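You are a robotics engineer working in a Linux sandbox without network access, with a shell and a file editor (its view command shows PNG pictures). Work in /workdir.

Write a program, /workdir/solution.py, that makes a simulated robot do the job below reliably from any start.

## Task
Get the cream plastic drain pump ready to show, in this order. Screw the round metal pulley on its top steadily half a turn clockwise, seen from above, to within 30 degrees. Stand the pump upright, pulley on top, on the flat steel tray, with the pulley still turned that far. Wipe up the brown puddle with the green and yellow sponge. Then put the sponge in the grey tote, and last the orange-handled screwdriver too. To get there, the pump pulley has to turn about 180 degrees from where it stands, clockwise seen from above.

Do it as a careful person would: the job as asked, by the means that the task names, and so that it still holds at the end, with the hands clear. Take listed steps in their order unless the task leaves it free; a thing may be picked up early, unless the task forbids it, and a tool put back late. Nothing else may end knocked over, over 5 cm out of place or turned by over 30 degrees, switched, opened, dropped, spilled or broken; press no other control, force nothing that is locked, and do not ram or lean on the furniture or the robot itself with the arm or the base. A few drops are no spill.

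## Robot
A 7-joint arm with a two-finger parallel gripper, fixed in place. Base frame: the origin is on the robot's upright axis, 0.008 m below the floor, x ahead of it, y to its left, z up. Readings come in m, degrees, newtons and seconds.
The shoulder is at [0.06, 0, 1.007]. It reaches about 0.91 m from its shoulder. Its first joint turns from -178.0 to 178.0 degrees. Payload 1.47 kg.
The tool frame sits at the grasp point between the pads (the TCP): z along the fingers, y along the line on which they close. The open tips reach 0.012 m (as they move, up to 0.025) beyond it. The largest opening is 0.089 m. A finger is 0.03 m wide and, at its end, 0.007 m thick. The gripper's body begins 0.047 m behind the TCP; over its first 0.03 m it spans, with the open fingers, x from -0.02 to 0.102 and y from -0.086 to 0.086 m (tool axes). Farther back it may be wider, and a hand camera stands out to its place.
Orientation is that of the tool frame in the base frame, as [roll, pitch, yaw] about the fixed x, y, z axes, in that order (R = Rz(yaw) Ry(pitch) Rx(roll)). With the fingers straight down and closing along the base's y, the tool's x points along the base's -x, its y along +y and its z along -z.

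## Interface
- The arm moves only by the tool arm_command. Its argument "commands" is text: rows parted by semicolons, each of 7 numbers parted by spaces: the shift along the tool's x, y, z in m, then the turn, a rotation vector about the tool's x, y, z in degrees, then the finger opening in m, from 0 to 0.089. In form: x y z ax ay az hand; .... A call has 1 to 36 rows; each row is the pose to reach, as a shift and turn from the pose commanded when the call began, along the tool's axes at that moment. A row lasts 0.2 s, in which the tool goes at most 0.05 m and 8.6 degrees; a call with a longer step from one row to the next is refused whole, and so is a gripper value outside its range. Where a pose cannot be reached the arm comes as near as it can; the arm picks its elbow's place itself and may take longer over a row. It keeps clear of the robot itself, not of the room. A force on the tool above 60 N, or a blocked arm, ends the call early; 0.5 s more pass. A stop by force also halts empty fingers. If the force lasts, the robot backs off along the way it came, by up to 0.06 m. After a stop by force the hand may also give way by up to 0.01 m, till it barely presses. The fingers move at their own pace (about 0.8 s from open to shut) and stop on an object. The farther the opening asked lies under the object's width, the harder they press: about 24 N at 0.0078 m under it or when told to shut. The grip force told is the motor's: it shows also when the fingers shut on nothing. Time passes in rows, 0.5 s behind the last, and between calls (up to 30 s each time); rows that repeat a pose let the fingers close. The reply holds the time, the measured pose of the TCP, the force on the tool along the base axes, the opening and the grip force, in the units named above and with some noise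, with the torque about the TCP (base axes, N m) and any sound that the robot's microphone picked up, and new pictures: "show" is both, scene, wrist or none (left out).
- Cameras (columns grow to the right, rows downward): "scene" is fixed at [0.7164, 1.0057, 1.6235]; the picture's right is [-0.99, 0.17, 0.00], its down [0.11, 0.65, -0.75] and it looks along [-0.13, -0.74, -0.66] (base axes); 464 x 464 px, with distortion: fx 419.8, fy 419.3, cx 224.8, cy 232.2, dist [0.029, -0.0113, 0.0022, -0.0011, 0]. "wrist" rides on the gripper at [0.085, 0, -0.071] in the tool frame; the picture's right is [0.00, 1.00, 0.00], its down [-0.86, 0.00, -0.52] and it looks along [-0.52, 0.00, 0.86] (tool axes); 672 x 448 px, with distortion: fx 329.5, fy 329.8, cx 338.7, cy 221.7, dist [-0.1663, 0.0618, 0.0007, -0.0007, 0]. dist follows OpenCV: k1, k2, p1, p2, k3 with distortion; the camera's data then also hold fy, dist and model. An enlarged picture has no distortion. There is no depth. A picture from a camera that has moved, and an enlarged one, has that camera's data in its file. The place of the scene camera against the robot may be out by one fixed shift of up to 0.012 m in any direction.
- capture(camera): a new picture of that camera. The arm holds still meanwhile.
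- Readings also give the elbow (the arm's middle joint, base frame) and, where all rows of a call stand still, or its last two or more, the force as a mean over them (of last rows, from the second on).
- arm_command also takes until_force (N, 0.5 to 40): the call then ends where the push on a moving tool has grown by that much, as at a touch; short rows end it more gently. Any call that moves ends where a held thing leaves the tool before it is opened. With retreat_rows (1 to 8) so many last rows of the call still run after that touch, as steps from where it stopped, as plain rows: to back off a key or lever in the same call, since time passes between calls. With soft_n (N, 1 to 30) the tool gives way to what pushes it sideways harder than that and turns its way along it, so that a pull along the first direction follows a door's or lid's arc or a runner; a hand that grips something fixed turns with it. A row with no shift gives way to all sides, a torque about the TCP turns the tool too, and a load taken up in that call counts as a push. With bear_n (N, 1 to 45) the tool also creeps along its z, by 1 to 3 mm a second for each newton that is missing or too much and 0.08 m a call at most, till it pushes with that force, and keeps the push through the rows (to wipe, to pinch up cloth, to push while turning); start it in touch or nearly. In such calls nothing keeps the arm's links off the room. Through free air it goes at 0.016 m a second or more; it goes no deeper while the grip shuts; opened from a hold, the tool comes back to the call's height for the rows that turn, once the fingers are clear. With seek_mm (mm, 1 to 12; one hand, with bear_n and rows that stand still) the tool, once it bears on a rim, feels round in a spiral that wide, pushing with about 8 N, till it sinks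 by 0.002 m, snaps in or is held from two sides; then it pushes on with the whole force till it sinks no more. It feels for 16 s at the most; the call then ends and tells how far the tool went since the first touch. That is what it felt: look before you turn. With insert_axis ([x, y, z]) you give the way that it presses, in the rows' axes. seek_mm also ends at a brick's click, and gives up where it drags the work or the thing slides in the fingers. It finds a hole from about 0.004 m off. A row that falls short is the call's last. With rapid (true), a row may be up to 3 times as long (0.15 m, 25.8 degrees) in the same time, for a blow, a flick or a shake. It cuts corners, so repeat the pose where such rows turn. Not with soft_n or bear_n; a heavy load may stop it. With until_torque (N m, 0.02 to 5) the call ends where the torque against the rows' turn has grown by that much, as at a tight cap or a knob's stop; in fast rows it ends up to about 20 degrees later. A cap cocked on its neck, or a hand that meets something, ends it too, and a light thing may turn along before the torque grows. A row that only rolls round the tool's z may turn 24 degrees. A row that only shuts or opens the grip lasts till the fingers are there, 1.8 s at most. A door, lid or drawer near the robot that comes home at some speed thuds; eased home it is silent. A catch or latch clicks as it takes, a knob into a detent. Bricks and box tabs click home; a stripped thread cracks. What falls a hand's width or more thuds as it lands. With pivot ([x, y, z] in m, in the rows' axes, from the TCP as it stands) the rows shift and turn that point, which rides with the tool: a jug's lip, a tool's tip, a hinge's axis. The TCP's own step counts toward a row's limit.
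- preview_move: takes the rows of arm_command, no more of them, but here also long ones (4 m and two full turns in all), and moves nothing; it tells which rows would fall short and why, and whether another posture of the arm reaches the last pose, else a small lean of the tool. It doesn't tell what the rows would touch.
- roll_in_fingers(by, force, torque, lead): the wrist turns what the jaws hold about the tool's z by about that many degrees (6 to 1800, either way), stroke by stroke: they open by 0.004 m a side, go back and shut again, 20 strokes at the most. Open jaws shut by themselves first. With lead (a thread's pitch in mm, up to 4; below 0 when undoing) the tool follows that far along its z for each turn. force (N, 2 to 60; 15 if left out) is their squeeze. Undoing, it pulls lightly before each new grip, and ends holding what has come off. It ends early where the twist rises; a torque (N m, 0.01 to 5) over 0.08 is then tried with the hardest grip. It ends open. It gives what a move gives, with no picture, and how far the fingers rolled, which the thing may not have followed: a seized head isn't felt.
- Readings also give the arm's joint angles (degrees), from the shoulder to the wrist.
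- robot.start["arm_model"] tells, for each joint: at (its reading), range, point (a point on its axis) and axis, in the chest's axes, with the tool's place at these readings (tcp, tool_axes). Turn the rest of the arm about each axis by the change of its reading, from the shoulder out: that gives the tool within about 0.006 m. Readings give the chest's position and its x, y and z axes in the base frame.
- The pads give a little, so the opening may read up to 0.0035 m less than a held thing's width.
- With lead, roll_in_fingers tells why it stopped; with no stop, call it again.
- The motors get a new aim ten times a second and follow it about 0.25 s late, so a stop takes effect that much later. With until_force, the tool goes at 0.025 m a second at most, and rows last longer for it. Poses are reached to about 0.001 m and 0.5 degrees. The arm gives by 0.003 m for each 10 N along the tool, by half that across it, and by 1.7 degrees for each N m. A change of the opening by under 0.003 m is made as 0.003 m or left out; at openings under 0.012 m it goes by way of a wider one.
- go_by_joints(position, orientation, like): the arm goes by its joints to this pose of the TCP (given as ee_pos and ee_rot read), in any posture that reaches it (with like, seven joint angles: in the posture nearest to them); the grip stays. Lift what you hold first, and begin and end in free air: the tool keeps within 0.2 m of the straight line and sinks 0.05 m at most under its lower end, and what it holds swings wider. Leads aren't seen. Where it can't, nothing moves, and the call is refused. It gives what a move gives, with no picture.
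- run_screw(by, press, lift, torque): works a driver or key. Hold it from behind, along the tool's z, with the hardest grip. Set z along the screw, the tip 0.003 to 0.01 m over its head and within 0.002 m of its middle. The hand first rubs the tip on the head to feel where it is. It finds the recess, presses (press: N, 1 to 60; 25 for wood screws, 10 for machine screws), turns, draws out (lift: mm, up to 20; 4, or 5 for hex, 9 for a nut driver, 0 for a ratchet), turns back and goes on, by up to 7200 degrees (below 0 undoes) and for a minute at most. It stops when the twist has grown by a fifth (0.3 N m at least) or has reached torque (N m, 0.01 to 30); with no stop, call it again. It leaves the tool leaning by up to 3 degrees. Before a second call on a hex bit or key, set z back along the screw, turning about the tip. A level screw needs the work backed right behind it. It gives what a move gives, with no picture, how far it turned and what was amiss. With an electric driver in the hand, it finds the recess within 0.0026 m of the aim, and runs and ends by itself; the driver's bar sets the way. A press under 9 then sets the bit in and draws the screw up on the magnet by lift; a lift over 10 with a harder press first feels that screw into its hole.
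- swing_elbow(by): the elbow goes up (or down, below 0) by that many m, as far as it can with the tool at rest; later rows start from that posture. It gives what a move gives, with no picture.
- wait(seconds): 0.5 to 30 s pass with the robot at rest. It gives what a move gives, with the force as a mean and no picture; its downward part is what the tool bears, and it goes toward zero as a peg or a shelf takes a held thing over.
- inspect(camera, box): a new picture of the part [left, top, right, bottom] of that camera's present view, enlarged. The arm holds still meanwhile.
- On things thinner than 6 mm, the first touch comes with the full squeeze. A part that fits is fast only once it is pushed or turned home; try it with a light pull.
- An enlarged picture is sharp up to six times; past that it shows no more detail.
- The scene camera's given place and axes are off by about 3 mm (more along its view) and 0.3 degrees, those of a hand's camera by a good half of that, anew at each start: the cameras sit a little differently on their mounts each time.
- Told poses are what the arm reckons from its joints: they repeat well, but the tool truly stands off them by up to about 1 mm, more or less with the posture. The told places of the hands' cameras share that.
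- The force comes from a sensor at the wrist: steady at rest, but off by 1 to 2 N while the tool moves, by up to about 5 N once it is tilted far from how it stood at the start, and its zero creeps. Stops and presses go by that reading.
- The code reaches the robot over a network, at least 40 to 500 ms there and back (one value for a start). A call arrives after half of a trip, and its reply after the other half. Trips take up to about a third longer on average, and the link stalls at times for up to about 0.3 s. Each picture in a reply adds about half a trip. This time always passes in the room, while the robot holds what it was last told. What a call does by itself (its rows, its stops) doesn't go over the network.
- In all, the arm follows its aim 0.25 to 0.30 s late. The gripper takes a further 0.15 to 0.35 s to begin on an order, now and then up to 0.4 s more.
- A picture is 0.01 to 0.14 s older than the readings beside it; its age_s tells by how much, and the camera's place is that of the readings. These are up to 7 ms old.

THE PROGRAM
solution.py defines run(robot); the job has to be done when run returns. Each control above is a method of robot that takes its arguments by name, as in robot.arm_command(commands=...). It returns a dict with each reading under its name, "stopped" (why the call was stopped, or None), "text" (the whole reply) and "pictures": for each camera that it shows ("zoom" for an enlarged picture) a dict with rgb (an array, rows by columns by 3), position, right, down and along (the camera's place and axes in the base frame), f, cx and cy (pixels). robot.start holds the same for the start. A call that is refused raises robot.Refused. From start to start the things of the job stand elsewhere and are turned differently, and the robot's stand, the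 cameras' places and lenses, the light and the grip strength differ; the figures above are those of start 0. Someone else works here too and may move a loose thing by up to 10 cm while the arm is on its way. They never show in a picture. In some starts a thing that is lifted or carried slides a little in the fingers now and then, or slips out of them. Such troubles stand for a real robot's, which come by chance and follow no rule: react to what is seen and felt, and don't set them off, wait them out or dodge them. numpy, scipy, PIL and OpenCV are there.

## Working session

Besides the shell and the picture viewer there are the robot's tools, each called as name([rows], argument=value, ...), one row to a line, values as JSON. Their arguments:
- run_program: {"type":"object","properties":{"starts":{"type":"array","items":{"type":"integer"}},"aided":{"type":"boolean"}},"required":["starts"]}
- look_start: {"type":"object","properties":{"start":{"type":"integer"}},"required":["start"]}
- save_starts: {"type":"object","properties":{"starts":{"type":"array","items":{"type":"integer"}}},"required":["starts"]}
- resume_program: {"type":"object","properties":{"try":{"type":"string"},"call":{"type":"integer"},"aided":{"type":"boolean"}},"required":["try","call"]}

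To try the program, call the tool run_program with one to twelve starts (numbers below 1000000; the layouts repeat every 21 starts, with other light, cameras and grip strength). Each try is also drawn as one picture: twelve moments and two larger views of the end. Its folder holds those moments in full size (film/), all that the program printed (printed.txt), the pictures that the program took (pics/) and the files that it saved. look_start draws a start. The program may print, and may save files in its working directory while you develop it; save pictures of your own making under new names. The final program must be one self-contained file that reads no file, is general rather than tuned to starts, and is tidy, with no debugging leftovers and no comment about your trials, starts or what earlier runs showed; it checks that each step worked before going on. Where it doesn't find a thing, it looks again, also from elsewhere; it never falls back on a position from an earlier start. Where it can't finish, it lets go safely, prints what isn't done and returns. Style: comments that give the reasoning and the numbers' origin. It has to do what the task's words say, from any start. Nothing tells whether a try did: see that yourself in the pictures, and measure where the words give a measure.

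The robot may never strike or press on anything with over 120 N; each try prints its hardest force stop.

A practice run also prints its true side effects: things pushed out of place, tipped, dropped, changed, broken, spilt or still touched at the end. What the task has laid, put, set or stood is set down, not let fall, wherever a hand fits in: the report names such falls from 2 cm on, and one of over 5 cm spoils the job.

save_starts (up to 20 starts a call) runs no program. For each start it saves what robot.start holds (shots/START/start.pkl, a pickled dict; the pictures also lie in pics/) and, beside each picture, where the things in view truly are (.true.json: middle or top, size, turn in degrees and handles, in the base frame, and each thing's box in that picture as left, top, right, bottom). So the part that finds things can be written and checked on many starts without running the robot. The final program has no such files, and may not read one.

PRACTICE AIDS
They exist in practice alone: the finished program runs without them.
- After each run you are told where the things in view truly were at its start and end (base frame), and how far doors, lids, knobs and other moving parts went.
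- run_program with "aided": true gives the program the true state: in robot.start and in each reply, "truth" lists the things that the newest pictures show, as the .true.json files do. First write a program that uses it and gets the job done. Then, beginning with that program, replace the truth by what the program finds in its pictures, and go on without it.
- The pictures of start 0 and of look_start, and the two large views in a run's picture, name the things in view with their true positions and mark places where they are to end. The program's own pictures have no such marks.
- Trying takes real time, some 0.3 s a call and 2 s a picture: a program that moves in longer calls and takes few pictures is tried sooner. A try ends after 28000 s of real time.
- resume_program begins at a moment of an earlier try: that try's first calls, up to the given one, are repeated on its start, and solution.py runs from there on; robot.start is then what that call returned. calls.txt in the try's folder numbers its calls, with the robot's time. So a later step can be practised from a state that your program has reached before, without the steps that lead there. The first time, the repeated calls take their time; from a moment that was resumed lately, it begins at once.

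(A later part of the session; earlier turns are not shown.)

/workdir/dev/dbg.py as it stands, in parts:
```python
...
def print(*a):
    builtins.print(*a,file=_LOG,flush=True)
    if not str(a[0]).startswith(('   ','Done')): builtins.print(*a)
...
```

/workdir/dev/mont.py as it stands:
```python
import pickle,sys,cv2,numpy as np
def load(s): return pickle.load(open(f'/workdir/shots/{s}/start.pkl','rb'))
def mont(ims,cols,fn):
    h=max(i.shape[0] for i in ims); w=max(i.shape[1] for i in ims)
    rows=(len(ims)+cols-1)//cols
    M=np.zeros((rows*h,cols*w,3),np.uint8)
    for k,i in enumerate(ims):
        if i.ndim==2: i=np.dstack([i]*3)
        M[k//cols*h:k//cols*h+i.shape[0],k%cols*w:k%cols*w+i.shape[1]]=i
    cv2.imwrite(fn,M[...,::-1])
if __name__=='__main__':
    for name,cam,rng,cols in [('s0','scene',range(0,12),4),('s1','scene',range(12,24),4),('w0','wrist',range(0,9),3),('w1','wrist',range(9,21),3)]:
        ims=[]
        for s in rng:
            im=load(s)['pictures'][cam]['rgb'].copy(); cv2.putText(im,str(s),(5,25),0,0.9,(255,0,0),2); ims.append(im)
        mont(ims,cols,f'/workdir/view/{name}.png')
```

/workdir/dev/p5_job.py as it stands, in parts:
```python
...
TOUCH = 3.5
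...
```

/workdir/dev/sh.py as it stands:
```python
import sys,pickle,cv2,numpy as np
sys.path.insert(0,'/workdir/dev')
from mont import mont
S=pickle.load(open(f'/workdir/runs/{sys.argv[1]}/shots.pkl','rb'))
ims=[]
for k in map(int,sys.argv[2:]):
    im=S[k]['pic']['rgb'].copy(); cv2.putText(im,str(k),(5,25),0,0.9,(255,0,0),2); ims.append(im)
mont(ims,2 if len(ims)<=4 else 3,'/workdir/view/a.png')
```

```bash
cd /workdir && cat > dev/lg.sh <<'E'
#!/bin/bash
# compact log: lg.sh run from_regex to_regex
sed -n "/$2/,/$3/p" /workdir/runs/$1/log.txt | sed -E 's/\[(-?[0-9]+, ){6}-?[0-9]+\]//; s/ +/ /g; s/the force on the tool changed by as much as was/TOUCH/; s/mean force/mf/' | cut -c1-${4:-190}
E
chmod +x dev/lg.sh; dev/lg.sh 010_start0 "Done: turn" "XXX" | head -90
```

```text
Done: turn the pulley.
 t=122.3 [ 0.5545 -0.0371 1.0176] err [ 0.1 -0.1 -0.1] 0.3 F [0.4, -0.2, 0.0] T [0.08, 0.06, 0.03] w 0.0887 0.0 
 t=124.4 [0.5489 0.0868 1.0174] err [ 0.8 -0. -0.3] 0.1 F [0.4, 0.2, -0.4] T [0.03, 0.06, 0.01] w 0.0887 0.0 
 FOUND #15 tray ([0.6184, 0.0281], 93, 0.7, '') true [0.619, 0.031, 0.77] -177.0
 t=127.4 [0.7717 0.1249 1.0176] err [ 0.3 -0.2 -0.1] 0.2 F [0.7, -0.2, 0.3] T [0.06, 0.11, 0.05] w 0.0887 0.0 
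 FOUND #16 pulley ([0.8336, 0.1354], -1, 0.56, '') true [[0.834, 0.137, 0.894]] None
 t=129.0 [0.7989 0.1287 0.9856] err [ 1. -0.4 1.4] 0.3 F [0.5, -0.1, 0.7] T [0.06, 0.12, 0.02] w 0.0887 0.1 
 t=130.1 [0.7982 0.1285 0.9842] err [ 0.3 -0.6 0. ] 0.3 F [0.3, 0.2, 0.1] T [0.03, 0.07, 0.0] w 0.0887 0.0 [('mf', [0.31, 0.1, 0.15])]
 FOUND #17 pulley ([0.833, 0.1348], 1, 0.48, '') true [[0.834, 0.137, 0.894]] None
 t=132.4 [0.8172 0.1321 0.9377] err [ 0.5 -0.3 -0.4] 0.2 F [0.6, -0.2, 0.4] T [0.07, 0.12, 0.04] w 0.08 0.1 
 t=135.0 [0.8298 0.1343 0.9071] err [ 0.6 -0.3 -0.2] 0.3 F [0.4, -0.2, 0.3] T [0.07, 0.1, 0.05] w 0.08 0.1 
 t=138.4 [0.8294 0.1343 0.9076] err [ 0.2 -0.3 0.3] 0.2 F [0.8, 0.0, 0.5] T [0.09, -0.14, 0.0] w 0.0587 23.9 [('mf', [0.26, 0.12, 0.55])]
 t=140.0 [0.8292 0.1345 0.9325] err [-0. -0.1 -0.8] 0.3 F [0.2, -0.2, -4.4] T [0.03, 0.08, 0.04] w 0.0587 23.3 
 t=142.4 [0.7425 0.0896 0.934 ] err [ 0.6 -1.5 0.7] 0.2 F [0.5, -0.7, 0.3] T [0.1, 0.08, 0.05] w 0.0005 2.4 stopped in row 7: the held thing left the tool; the commanded pose is now t 
 MISSED #18 tray ([0.7209, -0.0306], 98, 0.11, '') true [0.619, 0.031, 0.77] -177.0
The pulley has slipped out of the fingers.
 t=145.8 [0.742 0.0902 0.9342] err [ 0.1 -0.9 0.9] 0.1 F [0.5, 0.1, -0.1] T [0.05, 0.06, 0.01] w 0.0887 0.0 [('mf', [0.47, 0.06, -0.06])]
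 t=147.4 [0.7245 0.0865 0.976 ] err [ 0. -1.5 -0. ] 0.2 F [0.5, 0.5, 0.2] T [0.03, 0.1, -0.01] w 0.0887 0.0 
 t=150.2 [ 0.555 -0.0371 1.0179] err [-0.2 0.1 0.2] 0.3 F [0.3, 0.1, 0.0] T [0.04, 0.06, 0.0] w 0.0887 0.1 
 t=153.0 [0.5492 0.086 1.0183] err [ 0.2 -0.7 0.6] 0.5 F [0.3, 0.2, 0.6] T [0.01, 0.1, -0.01] w 0.0887 0.1 
 FOUND #20 tray ([0.6184, 0.028], 93, 0.73, '') true [0.619, 0.031, 0.77] -177.0
 t=155.5 [0.6817 0.0809 1.0194] err [ 1.8 -1.9 1.7] 0.3 F [0.4, -0.5, 0.2] T [0.09, 0.07, 0.04] w 0.0887 0.0 
 FOUND #21 pulley ([0.7814, 0.0891], 1, 0.37, '') true [[0.782, 0.092, 0.894]] None
 t=157.0 [0.7203 0.0808 1.0192] err [ 1. -0.6 1.5] 0.2 F [0.0, 0.2, 0.6] T [0.01, 0.05, -0.02] w 0.0887 0.0 
 FOUND #22 pulley ([0.7812, 0.0903], -1, 0.53, '') true [[0.782, 0.092, 0.894]] None
 t=158.9 [0.7457 0.0843 0.9852] err [ 0.5 -1.5 1. ] 0.2 F [0.0, 0.0, 0.3] T [0.06, 0.06, 0.02] w 0.0887 0.0 
 t=159.9 [0.7456 0.084 0.9852] err [ 0.4 -1.8 1. ] 0.2 F [0.1, 0.0, 0.1] T [0.06, 0.05, 0.03] w 0.0887 0.0 [('mf', [0.19, -0.09, 0.1])]
 FOUND #23 pulley ([0.7817, 0.0899], 0, 0.48, '') true [[0.782, 0.092, 0.894]] None
 t=162.2 [0.7644 0.0876 0.9385] err [ 0.2 -0.6 0.4] 0.2 F [0.4, 0.2, 0.2] T [0.03, 0.1, 0.0] w 0.08 0.1 
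 t=164.4 [0.7715 0.0874 0.924 ] err [ 1.4 -1.6 0.5] 0.2 F [0.3, 0.1, 1.5] T [-0.02, 0.14, -0.01] w 0.08 0.4 stopped in row 7: TOUCH asked; th 
 t=165.7 [0.7709 0.0875 0.9671] err [ 0.8 -1.5 -0.6] 0.1 F [0.6, 0.1, 0.1] T [0.04, 0.09, 0.0] w 0.0887 0.0 
 t=168.1 [ 0.5556 -0.0383 1.0169] err [ 0.4 -1. -0.8] 0.4 F [0.6, 0.4, 0.3] T [0.0, 0.11, -0.03] w 0.0887 0.0 
 t=170.2 [0.5501 0.0854 1.0173] err [ 1.1 -1.2 -0.4] 0.2 F [0.6, -0.5, 0.6] T [0.08, 0.13, 0.03] w 0.0887 0.1 
 FOUND #25 tray ([0.6188, 0.0279], 93, 0.76, '') true [0.619, 0.031, 0.77] -177.0
 t=173.1 [0.7208 0.081 1.0171] err [ 1.2 -1.1 -0.6] 0.1 F [0.0, 0.7, 0.0] T [-0.04, 0.02, -0.06] w 0.0887 0.0 
 FOUND #26 pulley ([0.7634, 0.025], 0, 0.49, '') true [[0.764, 0.026, 0.894]] None
 t=174.8 [0.701 0.0225 1.0172] err [ 0. -0.2 -0.5] 0.3 F [0.1, 0.3, -0.1] T [0.04, 0.04, 0.0] w 0.0887 0.0 
 FOUND #27 pulley ([0.7632, 0.0234], 1, 0.53, '') true [[0.764, 0.026, 0.894]] None
 t=176.6 [0.7277 0.021 0.9838] err [ 0.7 -1.2 -0.4] 0.2 F [0.0, 0.1, 0.6] T [0.05, 0.07, 0.0] w 0.0887 0.1 
 t=177.7 [0.7277 0.0207 0.9842] err [ 0.7 -1.5 0. ] 0.2 F [0.3, 0.0, 0.2] T [0.06, 0.08, 0.02] w 0.0887 0.0 [('mf', [0.32, 0.09, 0.19])]
 FOUND #28 pulley ([0.7635, 0.0236], -1, 0.55, '') true [[0.764, 0.026, 0.894]] None
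 t=180.0 [0.7472 0.0214 0.9375] err [ 1.1 -1.4 -0.6] 0.3 F [0.3, -0.1, 0.3] T [0.06, 0.1, 0.04] w 0.08 0.1 
 t=182.6 [0.7597 0.022 0.9072] err [ 0.9 -1.2 -0.1] 0.2 F [0.1, 0.5, 0.3] T [0.01, 0.06, -0.04] w 0.08 0.0 
 t=186.0 [0.7596 0.0223 0.908 ] err [ 0.8 -0.9 0.7] 0.3 F [0.2, 0.3, 2.5] T [0.09, 0.11, 0.02] w 0.0587 23.6 [('mf', [0.03, 0.52, 1.44])]
 t=187.6 [0.759 0.0214 0.9335] err [ 0.2 -1.8 0.2] 0.3 F [0.2, 0.1, -0.2] T [0.06, 0.03, 0.01] w 0.0532 1.1 
 t=188.3 [0.758 0.0217 0.9326] err [-0.1 -1.5 -0.7] 0.3 F [-0.1, 0.0, 0.3] T [0.06, 0.06, 0.0] w 0.0173 2.8 stopped in row 1: the held thing left the tool; the commanded pose is now t 
 MISSED #29 tray ([0.7067, -0.0671], 98, 0.09, '') true [0.619, 0.031, 0.77] -177.0
 t=190.9 [0.7581 0.0212 0.9299] err [ 0. -2. -0.] 0.6 F [0.0, 0.1, 0.9] T [0.04, 0.1, -0.01] w 0.0 17.8 stopped in row 4: TOUCH asked; th 
The pulley has slipped out of the fingers.
 t=192.9 [0.7578 0.022 0.9299] err [-0.3 -1.2 -0. ] 0.3 F [0.4, 0.0, 0.4] T [0.05, 0.12, 0.0] w 0.08 0.1 [('mf', [0.39, 0.15, 0.56])]
 t=194.5 [0.7399 0.0205 0.9718] err [-0.5 -2.1 -0.8] 0.3 F [0.5, -0.1, -0.1] T [0.08, 0.08, 0.02] w 0.08 0.1 
 t=196.6 [ 0.5542 -0.0389 1.0164] err [-1.4 -1.6 -1.3] 0.4 F [0.4, -0.3, 0.3] T [0.07, 0.08, 0.02] w 0.0887 0.0 
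 t=198.8 [0.5489 0.0857 1.0176] err [-0.5 -0.9 -0.1] 0.2 F [0.2, 0.1, 0.1] T [0.02, 0.06, 0.0] w 0.0887 0.2 
 FOUND #31 tray ([0.6186, 0.0279], 93, 0.77, '') true [0.619, 0.031, 0.77] -177.0
 t=201.6 [0.6997 0.0198 1.017 ] err [-0.3 -1.5 -0.7] 0.3 F [0.1, 0.3, 0.1] T [0.01, 0.03, -0.02] w 0.0887 0.0 
 FOUND #32 pulley ([0.7667, 0.012], 0, 0.58, '') true [[0.767, 0.014, 0.894]] None
 t=203.5 [0.7301 0.0094 0.9844] err [-0.4 -2. 0.2] 0.1 F [0.3, -0.1, 0.3] T [0.06, 0.08, 0.02] w 0.0887 0.1 
 t=204.5 [0.7304 0.0095 0.9843] err [-0.1 -1.9 0.1] 0.1 F [0.5, -0.1, 0.3] T [0.08, 0.1, 0.03] w 0.0887 0.1 [('mf', [0.42, 0.01, 0.2])]
 FOUND #33 pulley ([0.7677, 0.0122], -1, 0.49, '') true [[0.767, 0.014, 0.894]] None
 t=206.8 [0.7496 0.01 0.9385] err [ 0. -1.7 0.4] 0.2 F [0.6, 0.2, 0.2] T [0.03, 0.09, 0.0] w 0.08 0.1 
 t=209.5 [0.7624 0.01 0.9073] err [ 0.1 -1.9 -0. ] 0.1 F [0.1, 0.3, 0.5] T [0.03, 0.09, -0.02] w 0.08 0.0 
 t=212.8 [0.7625 0.0098 0.908 ] err [ 0.2 -2.1 0.7] 0.2 F [0.1, -0.2, 1.1] T [0.16, 0.31, 0.0] w 0.0587 24.0 [('mf', [0.23, 0.44, 0.73])]
 t=214.4 [0.7618 0.0103 0.9333] err [-0.5 -1.6 -0. ] 0.1 F [0.8, 0.6, -4.9] T [-0.04, 0.08, -0.05] w 0.0587 23.2 
 t=217.2 [0.6142 0.0263 0.9331] err [-0. -1.5 -0.2] 0.2 F [0.4, 0.1, -5.0] T [0.0, 0.04, -0.01] w 0.0587 23.3 
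 MISSED #34 tray ([0.6708, -0.038], 98, 0.12, '') true [0.619, 0.031, 0.77] -177.0
 t=220.9 [0.6141 0.0271 0.91 ] err [-0.1 -0.7 -0. ] 0.1 F [0.2, 0.0, -2.3] T [0.08, 0.05, 0.03] w 0.0587 23.5 stopped in row 10: TOUCH asked; t 
 t=223.3 [0.6147 0.0263 0.91 ] err [ 0.5 -1.5 1. ] 0.1 F [1.1, -0.1, -2.4] T [0.04, 0.05, 0.03] w 0.0587 23.6 
 t=226.1 [0.6141 0.0266 0.9088] err [-0.1 -1.2 -0.2] 0.1 F [0.8, 0.2, 0.3] T [0.05, 0.15, 0.0] w 0.0795 0.0 [('mf', [0.67, 0.03, 0.42])]
 t=228.8 [0.5961 0.0268 0.9522] err [-0.4 -0.7 0.5] 0.3 F [0.1, 0.2, 0.6] T [0.05, 0.11, 0.0] w 0.0795 0.0 
 t=230.3 [0.596 0.0263 0.9677] err [-0.5 -1.2 -0. ] 0.2 F [0.6, 0.0, 0.6] T [0.06, 0.15, 0.01] w 0.0885 0.0 
 t=231.7 [ 0.5545 -0.0381 1.0177] err [-0.9 -0.7 -0. ] 0.7 F [0.2, -0.1, 0.4] T [0.06, 0.08, 0.01] w 0.0885 0.0 
 t=233.7 [0.5488 0.0845 1.0177] err [-0.4 -2. -0. ] 0.4 F [0.0, -0.2, 0.0] T [0.03, 0.03, 0.02] w 0.0885 0.2 
 FOUND #36 tray ([0.6186, 0.0284], 93, 0.49, '') true [0.619, 0.031, 0.77] -177.0
 t=235.8 [0.5554 0.0236 1.0169] err [-0.8 -1.2 -0.8] 0.3 F [0.3, -0.1, 0.1] T [0.07, 0.07, 0.01] w 0.0885 0.1 
 FOUND #37 pulley ([0.6195, 0.0256], 1, 0.54, '') true [[0.62, 0.028, 0.896]] None
 t=237.4 [0.5564 0.0213 1.0172] err [-0.7 -1.5 -0.5] 0.4 F [0.3, 0.2, 0.3] T [0.02, 0.1, -0.01] w 0.0885 0.0 
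 FOUND #38 pulley ([0.62, 0.0255], 0, 0.54, '') true [[0.62, 0.028, 0.896]] None
 t=238.8 [0.5577 0.021 1.0174] err [ 0.1 -1.7 -0.3] 0.4 F [0.1, 0.4, 0.2] T [0.0, 0.05, -0.02] w 0.0885 0.2 
 bolts 4 0.7824556
 TURN 179.11546983641398 -177.7 93.0
Done: stand the pump on the tray.
 t=241.9 [ 0.6249 -0.202 1.1536] err [ 0.9 118.7 -64.1] 10.3 F [0.4, 0.5, 0.4] T [0.02, 0.11, -0.04] w 0.0885 0.2 [('out of reach, approached as far as the arm can', 'row 9 (row 9: the arm i
 t=243.7 [ 0.6543 -0.0862 1.1538] err [-18.8 125.9 -63.9] 10.0 F [0.3, 0.2, 0.1] T [0.03, 0.07, -0.01] w 0.0885 0.0 
 FOUND #41 tote ([0.7557, -0.3133], 8, 0.54, '') true [0.758, -0.312, 0.772] -172.0
 t=249.0 [0.5469 0.399 0.9039] err [-104.1 114.2 -63.8] 9.9 F [-0.1, 0.1, 0.7] T [-0.02, 0.07, -0.02] w 0.0885 0.1 
 FOUND #42 puddle ([0.6994, 0.3148], 124, 1.0, [0.047, 0.043]) true None None
 t=252.2 [0.4403 0.5616 0.9054] err [-133.7 97.5 -62.3] 10.1 F [0.1, 0.0, -0.1] T [0.02, 0.02, 0.0] w 0.0885 0.1 
 FOUND #43 screwdriver ([0.6037, 0.5014], 71, 0.7, '') true [[0.608, 0.494, 0.782]] 70.0
 t=255.6 [0.393 0.4415 0.904 ] err [-114.4 89.1 -63.7] 10.1 F [0.4, -0.1, 0.1] T [0.03, 0.07, 0.03] w 0.0885 0.0 
 FOUND #44 sponge ([0.5451, 0.3855], 14, 1.0, [0.048, 0.033]) true [0.545, 0.387, 0.784] None
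```

```bash
cd /workdir && grep -h "out of reach" runs/010_*/log.txt | cut -c1-900; grep -B3 "t=241.9" runs/010_start0/log.txt | cut -c1-200; dev/lg.sh 010_start18 "Done: turn" "Done: stand" | head -40
```

```text
   t=241.9 [ 0.6249 -0.202   1.1536] err [  0.9 118.7 -64.1] 10.3 F [0.4, 0.5, 0.4] T [0.02, 0.11, -0.04] w 0.0885 0.2 [-33, 50, 82, 27, 107, -88, -165]  [('out of reach, approached as far as the arm can', 'row 9 (row 9: the arm is stretched; short by 0.028 m and 2.0 degrees)')]
   bolts 4 0.7824556
   TURN 179.11546983641398 -177.7 93.0
Done: stand the pump on the tray.
   t=241.9 [ 0.6249 -0.202   1.1536] err [  0.9 118.7 -64.1] 10.3 F [0.4, 0.5, 0.4] T [0.02, 0.11, -0.04] w 0.0885 0.2 [-33, 50, 82, 27, 107, -88, -165]  [('out of reach, approached as far as the arm 
Done: turn the pulley.
 t=114.9 [ 0.4505 -0.3861 1.0093] err [-0.2 0.4 0.3] 0.2 F [-0.3, 0.4, 0.2] T [-0.05, -0.01, -0.02] w 0.0884 0.1 
 t=116.5 [ 0.5282 -0.2883 1.0097] err [ 0. -0.5 0.7] 0.0 F [-0.5, 0.3, 0.0] T [-0.07, -0.07, -0.01] w 0.0884 0.1 
 FOUND #15 tray ([0.5408, -0.3808], 32, 0.64, '') true [0.54, -0.378, 0.761] 122.0
 t=119.8 [ 0.7162 -0.4264 1.0103] err [0. 0.2 1.3] 0.2 F [-0.3, 0.5, 0.1] T [-0.07, -0.04, -0.03] w 0.0884 0.1 
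 FOUND #16 pulley ([0.7688, -0.4603], -3, 0.63, '') true [[0.766, -0.462, 0.885]] None
 t=121.9 [ 0.7381 -0.441 0.9757] err [-0.3 -0.4 0.2] 0.3 F [-0.4, 0.4, 0.1] T [-0.06, -0.03, -0.02] w 0.0884 0.1 
 t=122.8 [ 0.7381 -0.441 0.9759] err [-0.3 -0.4 0.4] 0.3 F [-0.4, 0.4, 0.2] T [-0.05, -0.03, -0.01] w 0.0884 0.1 [('mf', [-0.39, 0.42, 0.2])]
 FOUND #17 pulley ([0.7676, -0.4601], 1, 0.57, '') true [[0.766, -0.462, 0.885]] None
 t=124.7 [ 0.7547 -0.4515 0.9305] err [ 0.3 -0.5 1.1] 0.2 F [-0.4, 0.4, 0.3] T [-0.04, -0.03, -0.01] w 0.0795 0.0 
 t=127.1 [ 0.7647 -0.4586 0.8994] err [-0.4 -0.7 0.8] 0.2 F [-0.5, 0.3, 0.0] T [-0.05, -0.04, -0.01] w 0.0795 0.2 
 t=130.2 [ 0.7648 -0.4583 0.9001] err [-0.3 -0.4 1.5] 0.2 F [-0.2, 0.3, 2.8] T [0.16, 0.11, -0.06] w 0.0584 28.0 [('mf', [-0.42, 0.3, 1.31])]
 t=131.6 [ 0.7648 -0.4583 0.9246] err [-0.3 -0.4 -0. ] 0.1 F [-0.3, 0.3, -3.2] T [-0.06, -0.01, -0.02] w 0.0584 27.4 
 t=133.8 [ 0.6792 -0.4288 0.9252] err [-0.4 -0.7 0.6] 0.1 F [-0.5, 0.4, 0.1] T [-0.06, -0.02, -0.03] w 0.0063 0.1 stopped in row 7: the held thing left the tool; the commanded pose is now t 
 MISSED #18 tray ([0.4548, -0.4648], 138, 0.09, '') true [0.54, -0.378, 0.761] 122.0
The pulley has slipped out of the fingers.
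 t=136.5 [ 0.6793 -0.4288 0.9252] err [-0.3 -0.7 0.6] 0.1 F [-0.3, 0.4, 0.1] T [-0.05, -0.01, -0.03] w 0.0888 0.0 [('mf', [-0.26, 0.38, 0.16])]
 t=138.1 [ 0.6637 -0.4188 0.9675] err [-1.1 -0.3 0.2] 0.2 F [-0.4, 0.2, 0.1] T [-0.04, -0.04, -0.01] w 0.0888 0.1 
 t=140.7 [ 0.4502 -0.3895 1.0097] err [ 0.2 -0.5 0.7] 0.1 F [-0.2, 0.1, 0.2] T [-0.02, 0.0, -0.01] w 0.0888 0.1 
 t=143.3 [ 0.5267 -0.2924 1.0101] err [-1.2 -1.8 1.1] 0.1 F [-0.4, 0.2, 0.1] T [-0.03, -0.03, -0.01] w 0.0888 0.2 
 FOUND #20 tray ([0.5409, -0.3811], 32, 0.69, '') true [0.54, -0.378, 0.761] 122.0
 t=146.1 [ 0.627 -0.3926 1.0098] err [-1.2 -0. 0.8] 0.2 F [-0.3, 0.2, 0.3] T [-0.03, -0.01, -0.02] w 0.0888 0.0 
 FOUND #21 pulley ([0.7245, -0.4326], 0, 0.39, '') true [[0.722, -0.434, 0.885]] None
 t=147.5 [ 0.6707 -0.399 1.0095] err [-1.4 -0.5 0.5] 0.3 F [-0.4, 0.4, 0.1] T [-0.07, -0.05, -0.03] w 0.0888 0.0 
 FOUND #22 pulley ([0.7251, -0.4326], -1, 0.61, '') true [[0.722, -0.434, 0.885]] None
 t=148.8 [ 0.6939 -0.4134 0.9768] err [-0.9 -0.6 1.3] 0.4 F [-0.5, 0.3, 0.4] T [-0.03, -0.02, -0.01] w 0.0888 0.0 
 t=149.6 [ 0.6939 -0.413 0.9765] err [-0.9 -0.2 1. ] 0.4 F [-0.3, 0.3, 0.1] T [-0.04, -0.03, -0.01] w 0.0888 0.0 [('mf', [-0.34, 0.32, 0.11])]
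 FOUND #23 pulley ([0.7237, -0.4324], 2, 0.59, '') true [[0.722, -0.434, 0.885]] None
 t=151.5 [ 0.7098 -0.4235 0.9305] err [-1. -0.2 1.1] 0.4 F [-0.4, 0.4, 0.3] T [-0.05, -0.01, -0.02] w 0.0799 0.1 
 t=153.5 [ 0.7158 -0.4271 0.9154] err [ 0.1 -0.7 0.2] 0.5 F [-0.7, 0.9, 1.5] T [-0.1, 0.0, -0.04] w 0.0799 0.2 stopped in row 7: TOUCH asked; th 
 t=155.4 [ 0.7153 -0.4269 0.9583] err [-0.4 -0.5 -0.7] 0.3 F [-0.4, 0.4, 0.3] T [-0.04, -0.02, -0.03] w 0.0888 0.0 
 t=157.9 [ 0.45 -0.3907 1.0083] err [-0.1 -1.5 -0.7] 0.2 F [-0.4, 0.4, 0.0] T [-0.07, -0.04, -0.02] w 0.0888 0.1 
 t=159.5 [ 0.5278 -0.2924 1.0082] err [-0.2 -1.5 -0.8] 0.4 F [-0.1, -0.2, 0.4] T [0.03, 0.01, 0.02] w 0.0888 0.0 
 FOUND #25 tray ([0.541, -0.3808], 32, 0.72, '') true [0.54, -0.378, 0.761] 122.0
 t=161.9 [ 0.6711 -0.3995 1.0079] err [-0.2 -1.2 -1.1] 0.3 F [-0.6, 0.3, 0.2] T [-0.03, -0.03, -0.01] w 0.0888 0.0 
 FOUND #26 pulley ([0.6679, -0.471], -1, 0.49, '') true [[0.666, -0.472, 0.885]] None
 t=163.2 [ 0.6187 -0.4331 1.0076] err [ 0.2 -0.4 -1.4] 0.4 F [-0.3, 0.5, 0.0] T [-0.06, -0.04, -0.03] w 0.0888 0.1 
 FOUND #27 pulley ([0.6688, -0.4713], 2, 0.64, '') true [[0.666, -0.472, 0.885]] None
 t=164.5 [ 0.6399 -0.4511 0.9751] err [-0.2 -2. -0.4] 0.3 F [-0.4, 0.4, 0.3] T [-0.04, -0.02, -0.02] w 0.0888 0.1 
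 t=165.3 [ 0.64 -0.4506 0.9747] err [-0.1 -1.5 -0.8] 0.3 F [-0.4, 0.4, 0.1] T [-0.05, -0.03, -0.02] w 0.0888 0.1 [('mf', [-0.43, 0.34, 0.23])]
```

```bash
cd /workdir && python3 dev/sh.py 010_start0 17 18 28 29 33 34
```

```text
(no output)
```

View /workdir/view/a.png

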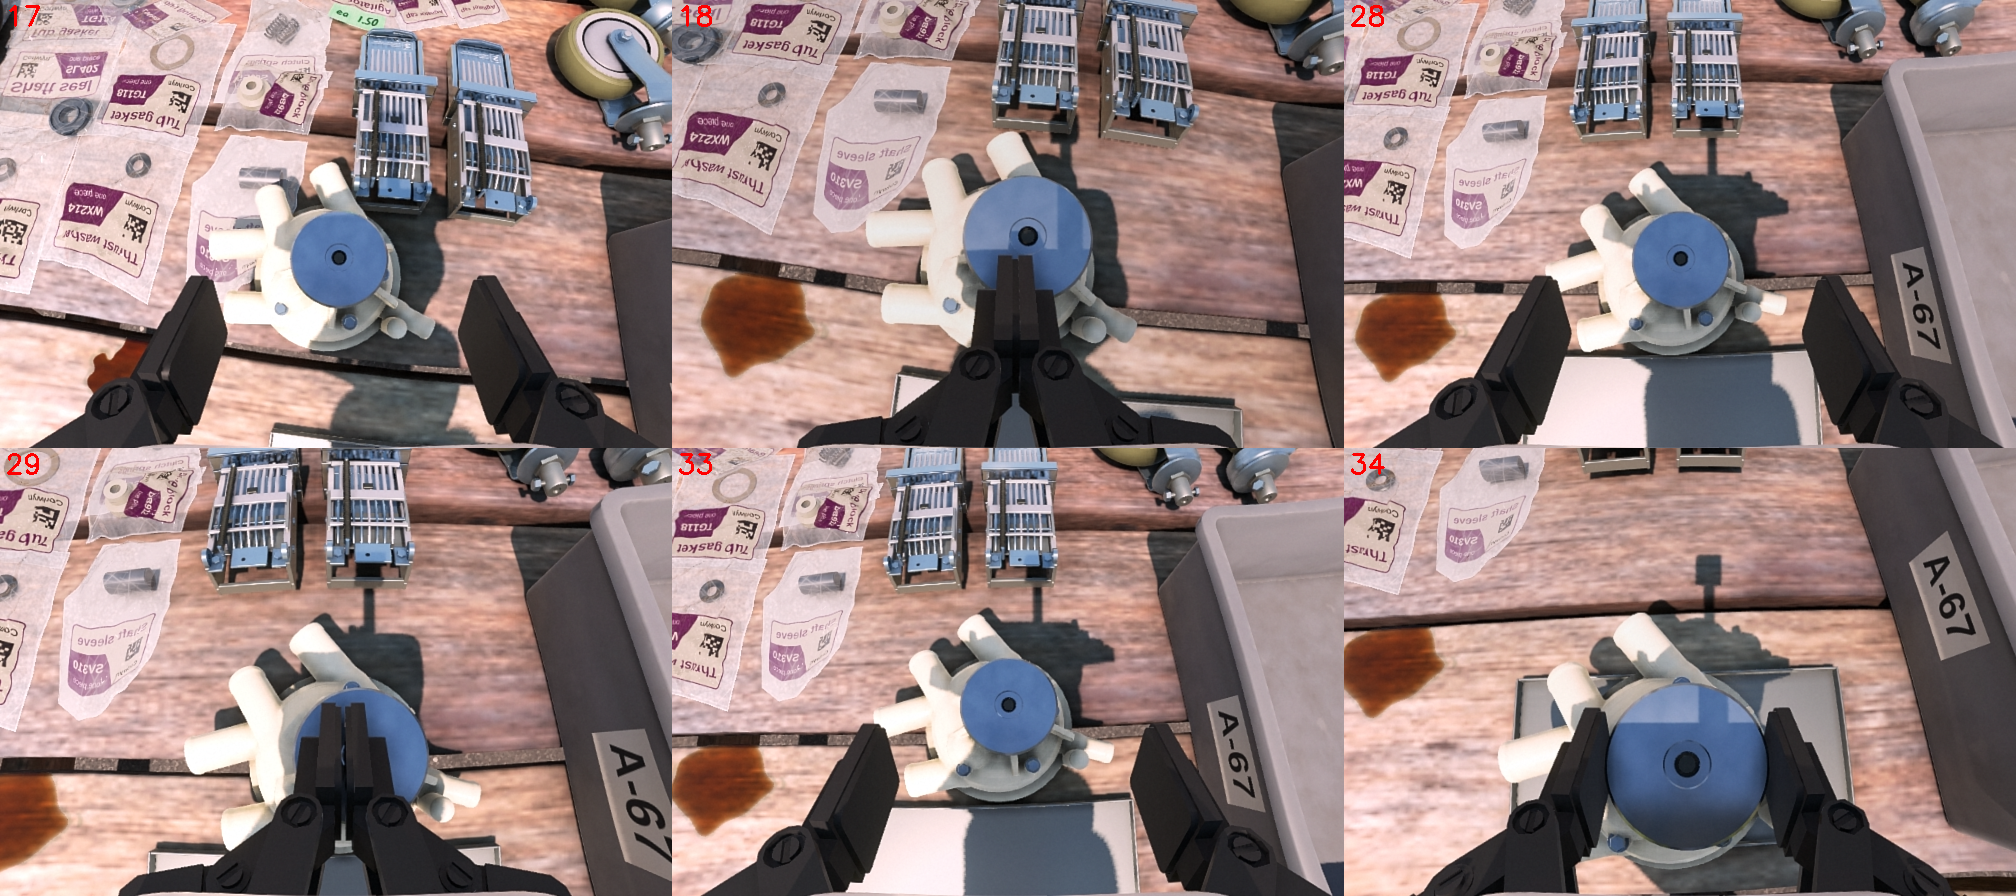

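```bash
cd /workdir && for r in 0 18 14 5; do echo "== $r"; grep -oE "t=[0-9.]+|\[(-?[0-9]+, ){6}-?[0-9]+\]|Done.*" runs/010_start$r/log.txt | tr '\n' ' ' | sed 's/ t=/\nt=/g' | awk 'NR%5==0 || /Done/' | tr -d ',' | paste - - | cut -c1-170; done
```

```text
== 0
t=19.0 [15 -28 10 114 9 52 -6]	t=58.7 [-2 17 6 95 -2 68 1]
t=66.0 [-2 17 5 95 -2 68 1] Done: find the things.	t=69.7 [4 26 7 89 -6 31 4]
t=80.7 [-16 50 33 78 11 21 -51]	t=97.8 [44 56 -45 78 13 20 36]
t=111.3 [45 56 -46 78 14 22 35]	t=119.3 [30 28 -24 88 19 32 -12] Done: turn the pulley.
t=130.1 [28 33 -20 92 30 14 -21]	t=142.4 [15 25 -4 110 36 0 -34]
t=155.5 [32 8 -25 114 8 24 -6]	t=164.4 [17 31 -8 103 30 1 -25]
t=174.8 [34 12 -34 110 15 24 -10]	t=186.0 [11 30 -5 107 38 -3 -33]
t=194.5 [20 21 -17 111 32 4 -26]	t=204.5 [25 18 -23 113 34 6 -27]
t=217.2 [7 5 5 138 47 -11 -39]	t=230.3 [-66 22 90 126 96 -32 -98]
t=238.8 [-68 35 102 112 116 -54 -127] Done: stand the pump on the tray.	t=255.6 [5 36 72 114 100 -43 -106]
t=266.4 [27 47 61 90 105 -63 -94]	t=276.1 [35 60 46 92 88 -52 -78]
t=285.9 [30 51 54 96 97 -56 -84]	t=296.3 [33 56 49 95 92 -53 -80]
t=306.0 [28 47 59 88 105 -62 -96]	t=317.2 [35 60 46 92 88 -52 -78]
t=326.2 [7 34 70 114 102 -41 -107]	
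== 18
t=17.1 [20 -28 8 114 6 52 -4]	t=56.4 [-25 30 -18 79 9 73 -5]
t=63.4 [-25 29 -18 79 9 73 -5] Done: find the things.	t=66.3 [-24 40 -14 68 13 38 -7]
t=75.7 [-42 64 12 47 26 35 -55]	t=92.2 [-10 70 -45 48 18 33 36]
t=105.4 [-10 71 -46 48 20 34 36]	t=112.3 [-17 43 -26 67 25 40 -12] Done: turn the pulley.
t=122.8 [-17 46 -23 71 33 22 -20]	t=133.8 [-20 38 -15 92 42 8 -34]
t=146.1 [-4 24 -35 98 26 29 -17]	t=153.5 [-16 45 -19 82 42 12 -30]
t=163.2 [-5 29 -40 93 32 32 -20]	t=172.7 [-20 44 -19 87 50 8 -37]
t=187.7 [-32 20 3 114 107 -7 -102]	t=197.6 [11 -8 -49 130 -15 20 10]
t=199.8 [11 -8 -49 131 -15 20 10] Done: stand the pump on the tray.	t=209.3 [10 33 -34 94 35 26 -22]
t=222.4 [4 36 -32 100 59 58 -114]	t=233.4 [9 48 -49 74 51 46 -30]
t=242.2 [12 65 -42 70 58 32 -26]	t=252.0 [10 49 -51 73 52 47 -30]
t=256.2 [33 50 -62 92 42 29 -25] Done: wipe up the puddle.	t=267.5 [-49 67 -53 38 52 59 -8]
t=281.2 [-48 67 -53 39 51 58 -8]	t=288.9 [-35 56 -54 67 59 44 -27] Done: put the sponge in the tote.
t=302.5 [26 62 -52 56 59 40 64]	t=316.0 [26 68 -48 59 64 32 59]
t=329.6 [25 62 -51 56 58 40 64]	t=344.0 [15 85 -47 35 60 32 69]
t=353.5 [36 86 -78 45 42 64 149]	t=369.0 [7 68 -20 49 62 41 -76]
t=389.2 [-46 83 -42 35 55 31 -16]	t=396.9 [-38 58 -44 56 49 44 -20] Done: put the screwdriver in the tote. 
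== 14
t=20.0 [46 -34 -30 112 -30 58 21]	t=57.3 [70 -5 -17 129 -3 20 2]
t=67.9 [61 32 -22 75 12 75 -7] Done: find the things.	t=69.9 [66 40 -18 69 17 38 -8]
t=79.0 [46 63 9 48 30 35 -56]	t=92.6 [47 63 7 48 33 36 -57]
t=108.4 [79 71 -49 49 23 34 35]	t=116.0 [73 43 -31 67 30 41 -14]
t=117.2 [73 43 -30 68 30 41 -15] Done: turn the pulley.	t=125.6 [74 46 -28 73 40 22 -24]
t=135.5 [69 58 -25 61 39 22 -21]	t=149.0 [50 10 2 124 68 1 -69]
t=156.5 [59 -4 -13 129 -2 20 2]	t=157.7 [59 -4 -13 129 -2 20 2] Done: stand the pump on the tray.
t=170.4 [92 24 -2 101 1 20 -1]	t=186.1 [92 53 -24 72 -9 71 119]
t=198.5 [61 43 4 91 -1 15 -5]	t=208.1 [61 50 4 83 -2 16 -4]
t=218.4 [45 26 24 101 24 22 -18]	t=220.5 [85 25 -17 100 -31 23 22] Done: wipe up the puddle.
t=237.6 [34 74 -20 38 3 43 34]	t=246.4 [27 30 -9 55 6 53 -2]
t=252.9 [30 40 -8 76 9 29 -5] Done: put the sponge in the tote.	t=266.8 [108 44 -10 82 -51 43 97]
t=283.7 [20 63 19 44 -13 30 -7]	t=298.6 [18 57 19 54 -12 26 -6]
t=310.0 [23 54 11 52 -12 40 5] Done: put the screwdriver in the tote. 	
== 5
t=21.9 [32 -27 -1 114 -2 52 1]	t=64.4 [4 37 -17 66 10 78 -5]
t=72.2 [3 37 -15 66 9 78 -5] Done: find the things.	t=76.1 [8 33 -12 78 11 35 -6]
t=88.2 [-13 54 15 64 28 29 -58]	t=106.2 [31 65 -49 64 23 28 32]
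t=121.6 [31 65 -49 64 24 28 32]	t=130.5 [21 36 -30 77 27 37 -15]
t=141.7 [10 51 -15 72 41 16 -34]	t=150.0 [23 46 -31 77 36 19 -15]
t=154.7 [23 37 -33 77 30 37 -16] Done: turn the pulley.	t=164.6 [25 38 -36 77 33 38 -18]
t=177.8 [16 53 -22 72 43 16 -28]	t=192.5 [-4 21 5 114 80 -2 -80]
t=204.5 [28 -1 -28 125 -2 21 1]	t=210.7 [24 -1 -30 125 -1 21 1] Done: stand the pump on the tray.
t=217.7 [3 18 -43 72 17 60 -9]	t=237.8 [36 23 -36 109 53 58 -110]
t=248.6 [37 16 -36 104 45 63 -98]	t=261.4 [50 50 -36 92 57 22 -32]
t=272.2 [39 49 -33 92 61 24 -45]	t=279.3 [72 38 -62 105 29 22 -19] Done: wipe up the puddle.
t=288.4 [22 39 -76 85 30 46 -20]	t=307.1 [-16 70 -46 49 47 44 -6]
t=318.9 [-9 51 -46 69 50 41 -24] Done: put the sponge in the tote.	t=326.4 [68 23 -37 107 32 21 -22]
t=346.7 [46 61 -25 57 27 62 -42]	t=367.5 [-24 65 -30 49 34 70 -73]
t=375.0 [8 26 -47 106 42 24 -29] Done: put the screwdriver in the tote. 	
```

```bash
cd /workdir && dev/lg.sh 010_start18 "Done: wipe" "XXX" 170 | grep -v "^ t=.*0.08[78]. 0.[0-9] $"; python3 -c "
import pickle;s=pickle.load(open('shots/0/start.pkl','rb'));print(s['arm_model'])"
```

```text
Done: wipe up the puddle.
 t=261.1 [ 0.4321 -0.6809 1.1085] err [ 2.6 -1.3 -0.5] 0.5 F [-0.7, 0.3, 0.2] T [-0.04, -0.05, 0.01] w 0.0452 5.0 
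 t=263.9 [ 0.4302 -0.6816 1.1083] err [ 0.7 -2. -0.7] 0.4 F [-0.6, 0.3, 0.0] T [-0.04, -0.06, 0.05] w 0.0452 4.4 
 MISSED #44 tote ([0.4696, -0.7576], 139, 0.33, '') true [0.468, -0.756, 0.819] 139.0
 PLACE [ 0.39630132 -0.76267008] -5.264636489913016 0.02201376149791498
 t=267.5 [ 0.3897 -0.7473 0.9582] err [ 0.7 -2.2 -0.8] 0.3 F [-0.6, 0.3, -0.2] T [-0.06, -0.05, 0.02] w 0.0452 4.7 
 t=274.5 [ 0.395 -0.7598 0.8043] err [ 0.3 -1.9 0.6] 0.2 F [-0.4, 1.0, 2.7] T [-0.07, -0.07, 0.02] w 0.0455 6.1 
 t=276.4 [ 0.3955 -0.7605 0.8021] err [ 0.8 -2.6 0. ] 0.4 F [-0.6, 1.4, 3.7] T [-0.08, -0.05, 0.01] w 0.0459 6.5 stopped in row 5: TOUCH asked; th 
 t=277.8 [ 0.3949 -0.7599 0.801 ] err [ 0.2 -2. -1.1] 0.3 F [-0.5, 0.5, 0.2] T [-0.08, -0.06, 0.02] w 0.0818 0.1 [('mf', [-0.41, 0.7, 1.6])]
 t=279.6 [ 0.391 -0.748 0.8471] err [ 0.3 -2. -1.6] 0.3 F [-0.4, 0.4, 0.2] T [-0.06, -0.03, 0.01] w 0.0818 0.1 
 t=281.2 [ 0.3908 -0.7459 0.957 ] err [ 0.9 -1.7 -2. ] 0.4 F [-0.6, 0.4, 0.1] T [-0.06, -0.07, 0.03] w 0.0818 0.1 
 FOUND #46 tote ([0.4709, -0.7567], 139, 0.58, '') true [0.468, -0.756, 0.763] 139.0
 FOUND #47 sponge ([0.3989, -0.764], 108, 1.0, [0.049, 0.033]) true [0.396, -0.765, 0.78] None
Done: put the sponge in the tote.
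 FOUND #48 screwdriver ([0.9239, 0.0744], 275, 0.75, '') true [[0.921, 0.08, 0.774]] -84.0
 DRAW 0.075 5 40 0.003586207707290008 -85.40551847048323 0.041047945378472915 -60
 MISSED #49 screwdriver ([0.924, 0.0908], 271, 0.49, '') true [[0.921, 0.08, 0.774]] -84.0
 FOUND #50 screwdriver ([0.9241, 0.0744], 275, 0.74, '') true [[0.921, 0.08, 0.774]] -84.0
 DRAW 0.075 5 40 0.003586207707290008 -85.44018704362145 0.041062572777527964 -60
 FOUND #51 screwdriver ([0.9241, 0.0911], 271, 0.5, '') true [[0.921, 0.08, 0.774]] -84.0
 FOUND #52 screwdriver ([0.924, 0.0734], 275, 0.81, '') true [[0.921, 0.08, 0.774]] -84.0
 DRAW 0.075 5 40 0.003586207707290008 -85.23986360943007 0.040957415993906954 -60
 FOUND #53 screwdriver ([0.9241, 0.0902], 271, 0.5, '') true [[0.921, 0.08, 0.774]] -84.0
 FOUND #54 screwdriver ([0.9241, 0.0739], 275, 0.81, '') true [[0.921, 0.08, 0.774]] -84.0
 DRAW 0.075 5 40 0.003586207707290008 -85.33100217645926 0.041012640385198626 -60
 FOUND #55 screwdriver ([0.9196, 0.0753], 275, 0.5, '') true [[0.921, 0.08, 0.774]] -84.0
 t=341.6 [9.026e-01 6.000e-04 8.229e-01] err [-1.4 0.1 -1. ] 0.2 F [-0.6, 0.4, 0.2] T [-0.04, -0.05, -0.03] w 0.0221 0.1 
 t=344.0 [ 0.9143 -0. 0.7908] err [-1.4 0.1 -1.3] 0.2 F [-0.8, 0.3, 0.0] T [-0.04, -0.08, -0.02] w 0.0221 0.3 
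 t=345.3 [ 9.142e-01 -2.000e-04 7.904e-01] err [-1.5 -0.1 -1.7] 0.2 F [-0.6, 0.1, 0.0] T [-0.05, -0.09, -0.02] w 0.004 25.4 [('mf', [-0.58, 0.28, 0.05])]
 t=349.3 [0.8294 0.0102 0.7959] err [-1.4 -1.5 -1.2] 0.4 F [-0.6, 0.4, -0.8] T [-0.07, -0.02, 0.03] w 0.004 25.0 
 t=350.5 [0.8289 0.0107 0.7906] err [-1.9 -1. -1.5] 0.4 F [-0.5, 0.4, -0.5] T [-0.06, 0.01, 0.0] w 0.004 25.7 
 t=352.0 [0.8289 0.0106 0.7907] err [-1.9 -1.1 -1.4] 0.4 F [-0.5, 0.4, 0.1] T [-0.06, -0.04, 0.01] w 0.0221 0.0 [('mf', [-0.51, 0.37, -0.07])]
 t=353.5 [0.8218 0.0254 0.8349] err [-1.7 -0.7 -1.3] 0.2 F [-0.7, 0.1, 0.0] T [-0.04, -0.05, 0.03] w 0.0221 0.1 
 FOUND #56 screwdriver ([0.899, 0.0387], 219, 0.58, '') true [[0.901, 0.046, 0.774]] -141.0
 PICK 40 -5 0.012543148383282285 36.08934993652224 PLACE [ 0.49171555 -0.74419375] -1.6146265126722028 0.018904096022965507
 FOUND #57 screwdriver ([0.8944, 0.0442], 220, 0.64, '') true [[0.901, 0.046, 0.774]] -141.0
 t=369.0 [0.8818 0.0291 0.8218] err [-1.4 -0.3 -0.8] 0.3 F [-0.7, 0.3, 0.2] T [-0.02, -0.08, -0.03] w 0.0548 0.1 
 t=371.5 [0.8914 0.0352 0.7887] err [-1.6 -0.5 -2.2] 0.3 F [-0.7, 0.3, -0.3] T [0.0, -0.09, -0.03] w 0.0548 0.1 
 t=372.9 [0.8914 0.0355 0.7894] err [-1.6 -0.2 -1.5] 0.3 F [-0.7, 0.4, -0.1] T [-0.01, -0.09, -0.04] w 0.0347 27.7 [('mf', [-0.7, 0.48, 0.02])]
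 t=375.0 [0.8848 0.0342 0.9576] err [-2.2 -1.3 -1.4] 0.3 F [-0.7, 0.1, -1.0] T [0.02, -0.11, -0.02] w 0.0343 27.6 
 t=382.0 [ 0.4876 -0.7369 0.9572] err [ 1. -1.9 -1.8] 0.3 F [-0.9, 0.5, -1.0] T [-0.13, -0.1, 0.03] w 0.034 28.1 
 t=389.2 [ 0.4885 -0.7398 0.7981] err [-0.1 -1.3 -0.8] 0.3 F [-0.7, 0.5, -0.5] T [-0.05, -0.05, 0.02] w 0.034 28.1 
 t=390.7 [ 0.4891 -0.7395 0.7949] err [ 0.5 -1. -0. ] 0.3 F [-0.5, 0.3, 0.7] T [-0.06, -0.03, 0.01] w 0.034 27.8 stopped in row 5: TOUCH asked; th 
 t=392.2 [ 0.4891 -0.7395 0.7948] err [ 0.5 -1. -0.1] 0.3 F [-0.5, 0.4, 0.2] T [-0.04, -0.03, 0.01] w 0.0551 0.1 [('mf', [-0.45, 0.32, 0.15])]
 t=393.7 [ 0.4813 -0.7259 0.8389] err [ 0.4 -1.5 -0.2] 0.3 F [-0.6, 0.2, 0.0] T [-0.04, -0.04, 0.02] w 0.0551 0.1 
 t=395.5 [ 0.4816 -0.7262 0.9599] err [ 0.7 -1.8 0.9] 0.3 F [-0.8, 0.3, -0.1] T [-0.06, -0.07, 0.04] w 0.0551 0.0 
 FOUND #58 screwdriver ([0.4958, -0.7473], 117, 0.72, '') true [[0.496, -0.752, 0.778]] 118.0
Done: put the screwdriver in the tote.
{'at': [-95.4, -48.02, 42.68, 88.59, 37.59, 124.26, 139.65], 'range': [[-175.0, 175.0], [-116.0, 118.0], [-175.0, 175.0], [-3.0, 181.0], [-175.0, 175.0], [-95.0, 178.0], [-175.0, 175.0]], 'point': [[0.06, 0.0, 0.0], [0.06, 0.0, 0.0], [0.0805, 0.2168, 0.196], [0.1135, 0.1878, 0.2247], [0.3335, 0.0629, 0.4682], [0.3335, 0.0629, 0.4682], [0.3915, 0.0138, 0.3712]], 'axis': [[0.0, 0.0, 1.0], [0.9956, -0.0941, 0.0], [0.07, 0.7401, 0.6689], [0.7746, 0.3822, -0.5039], [0.6301, -0.535, 0.5628], [0.647, 0.7625, 0.0004], [0.0002, 0.0004, -1.0]], 'slides': [False, False, False, False, False, False, False], 'tcp': [0.3915, 0.0139, 0.2214], 'tool_axes': [[-1.0, -0.0005, -0.0002], [-0.0005, 1.0, 0.0004], [0.0002, 0.0004, -1.0]]}
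```

```bash
cd /workdir && python3 dev/sh.py 010_start18 43 44 49 56 57 58
```

```text
(no output)
```

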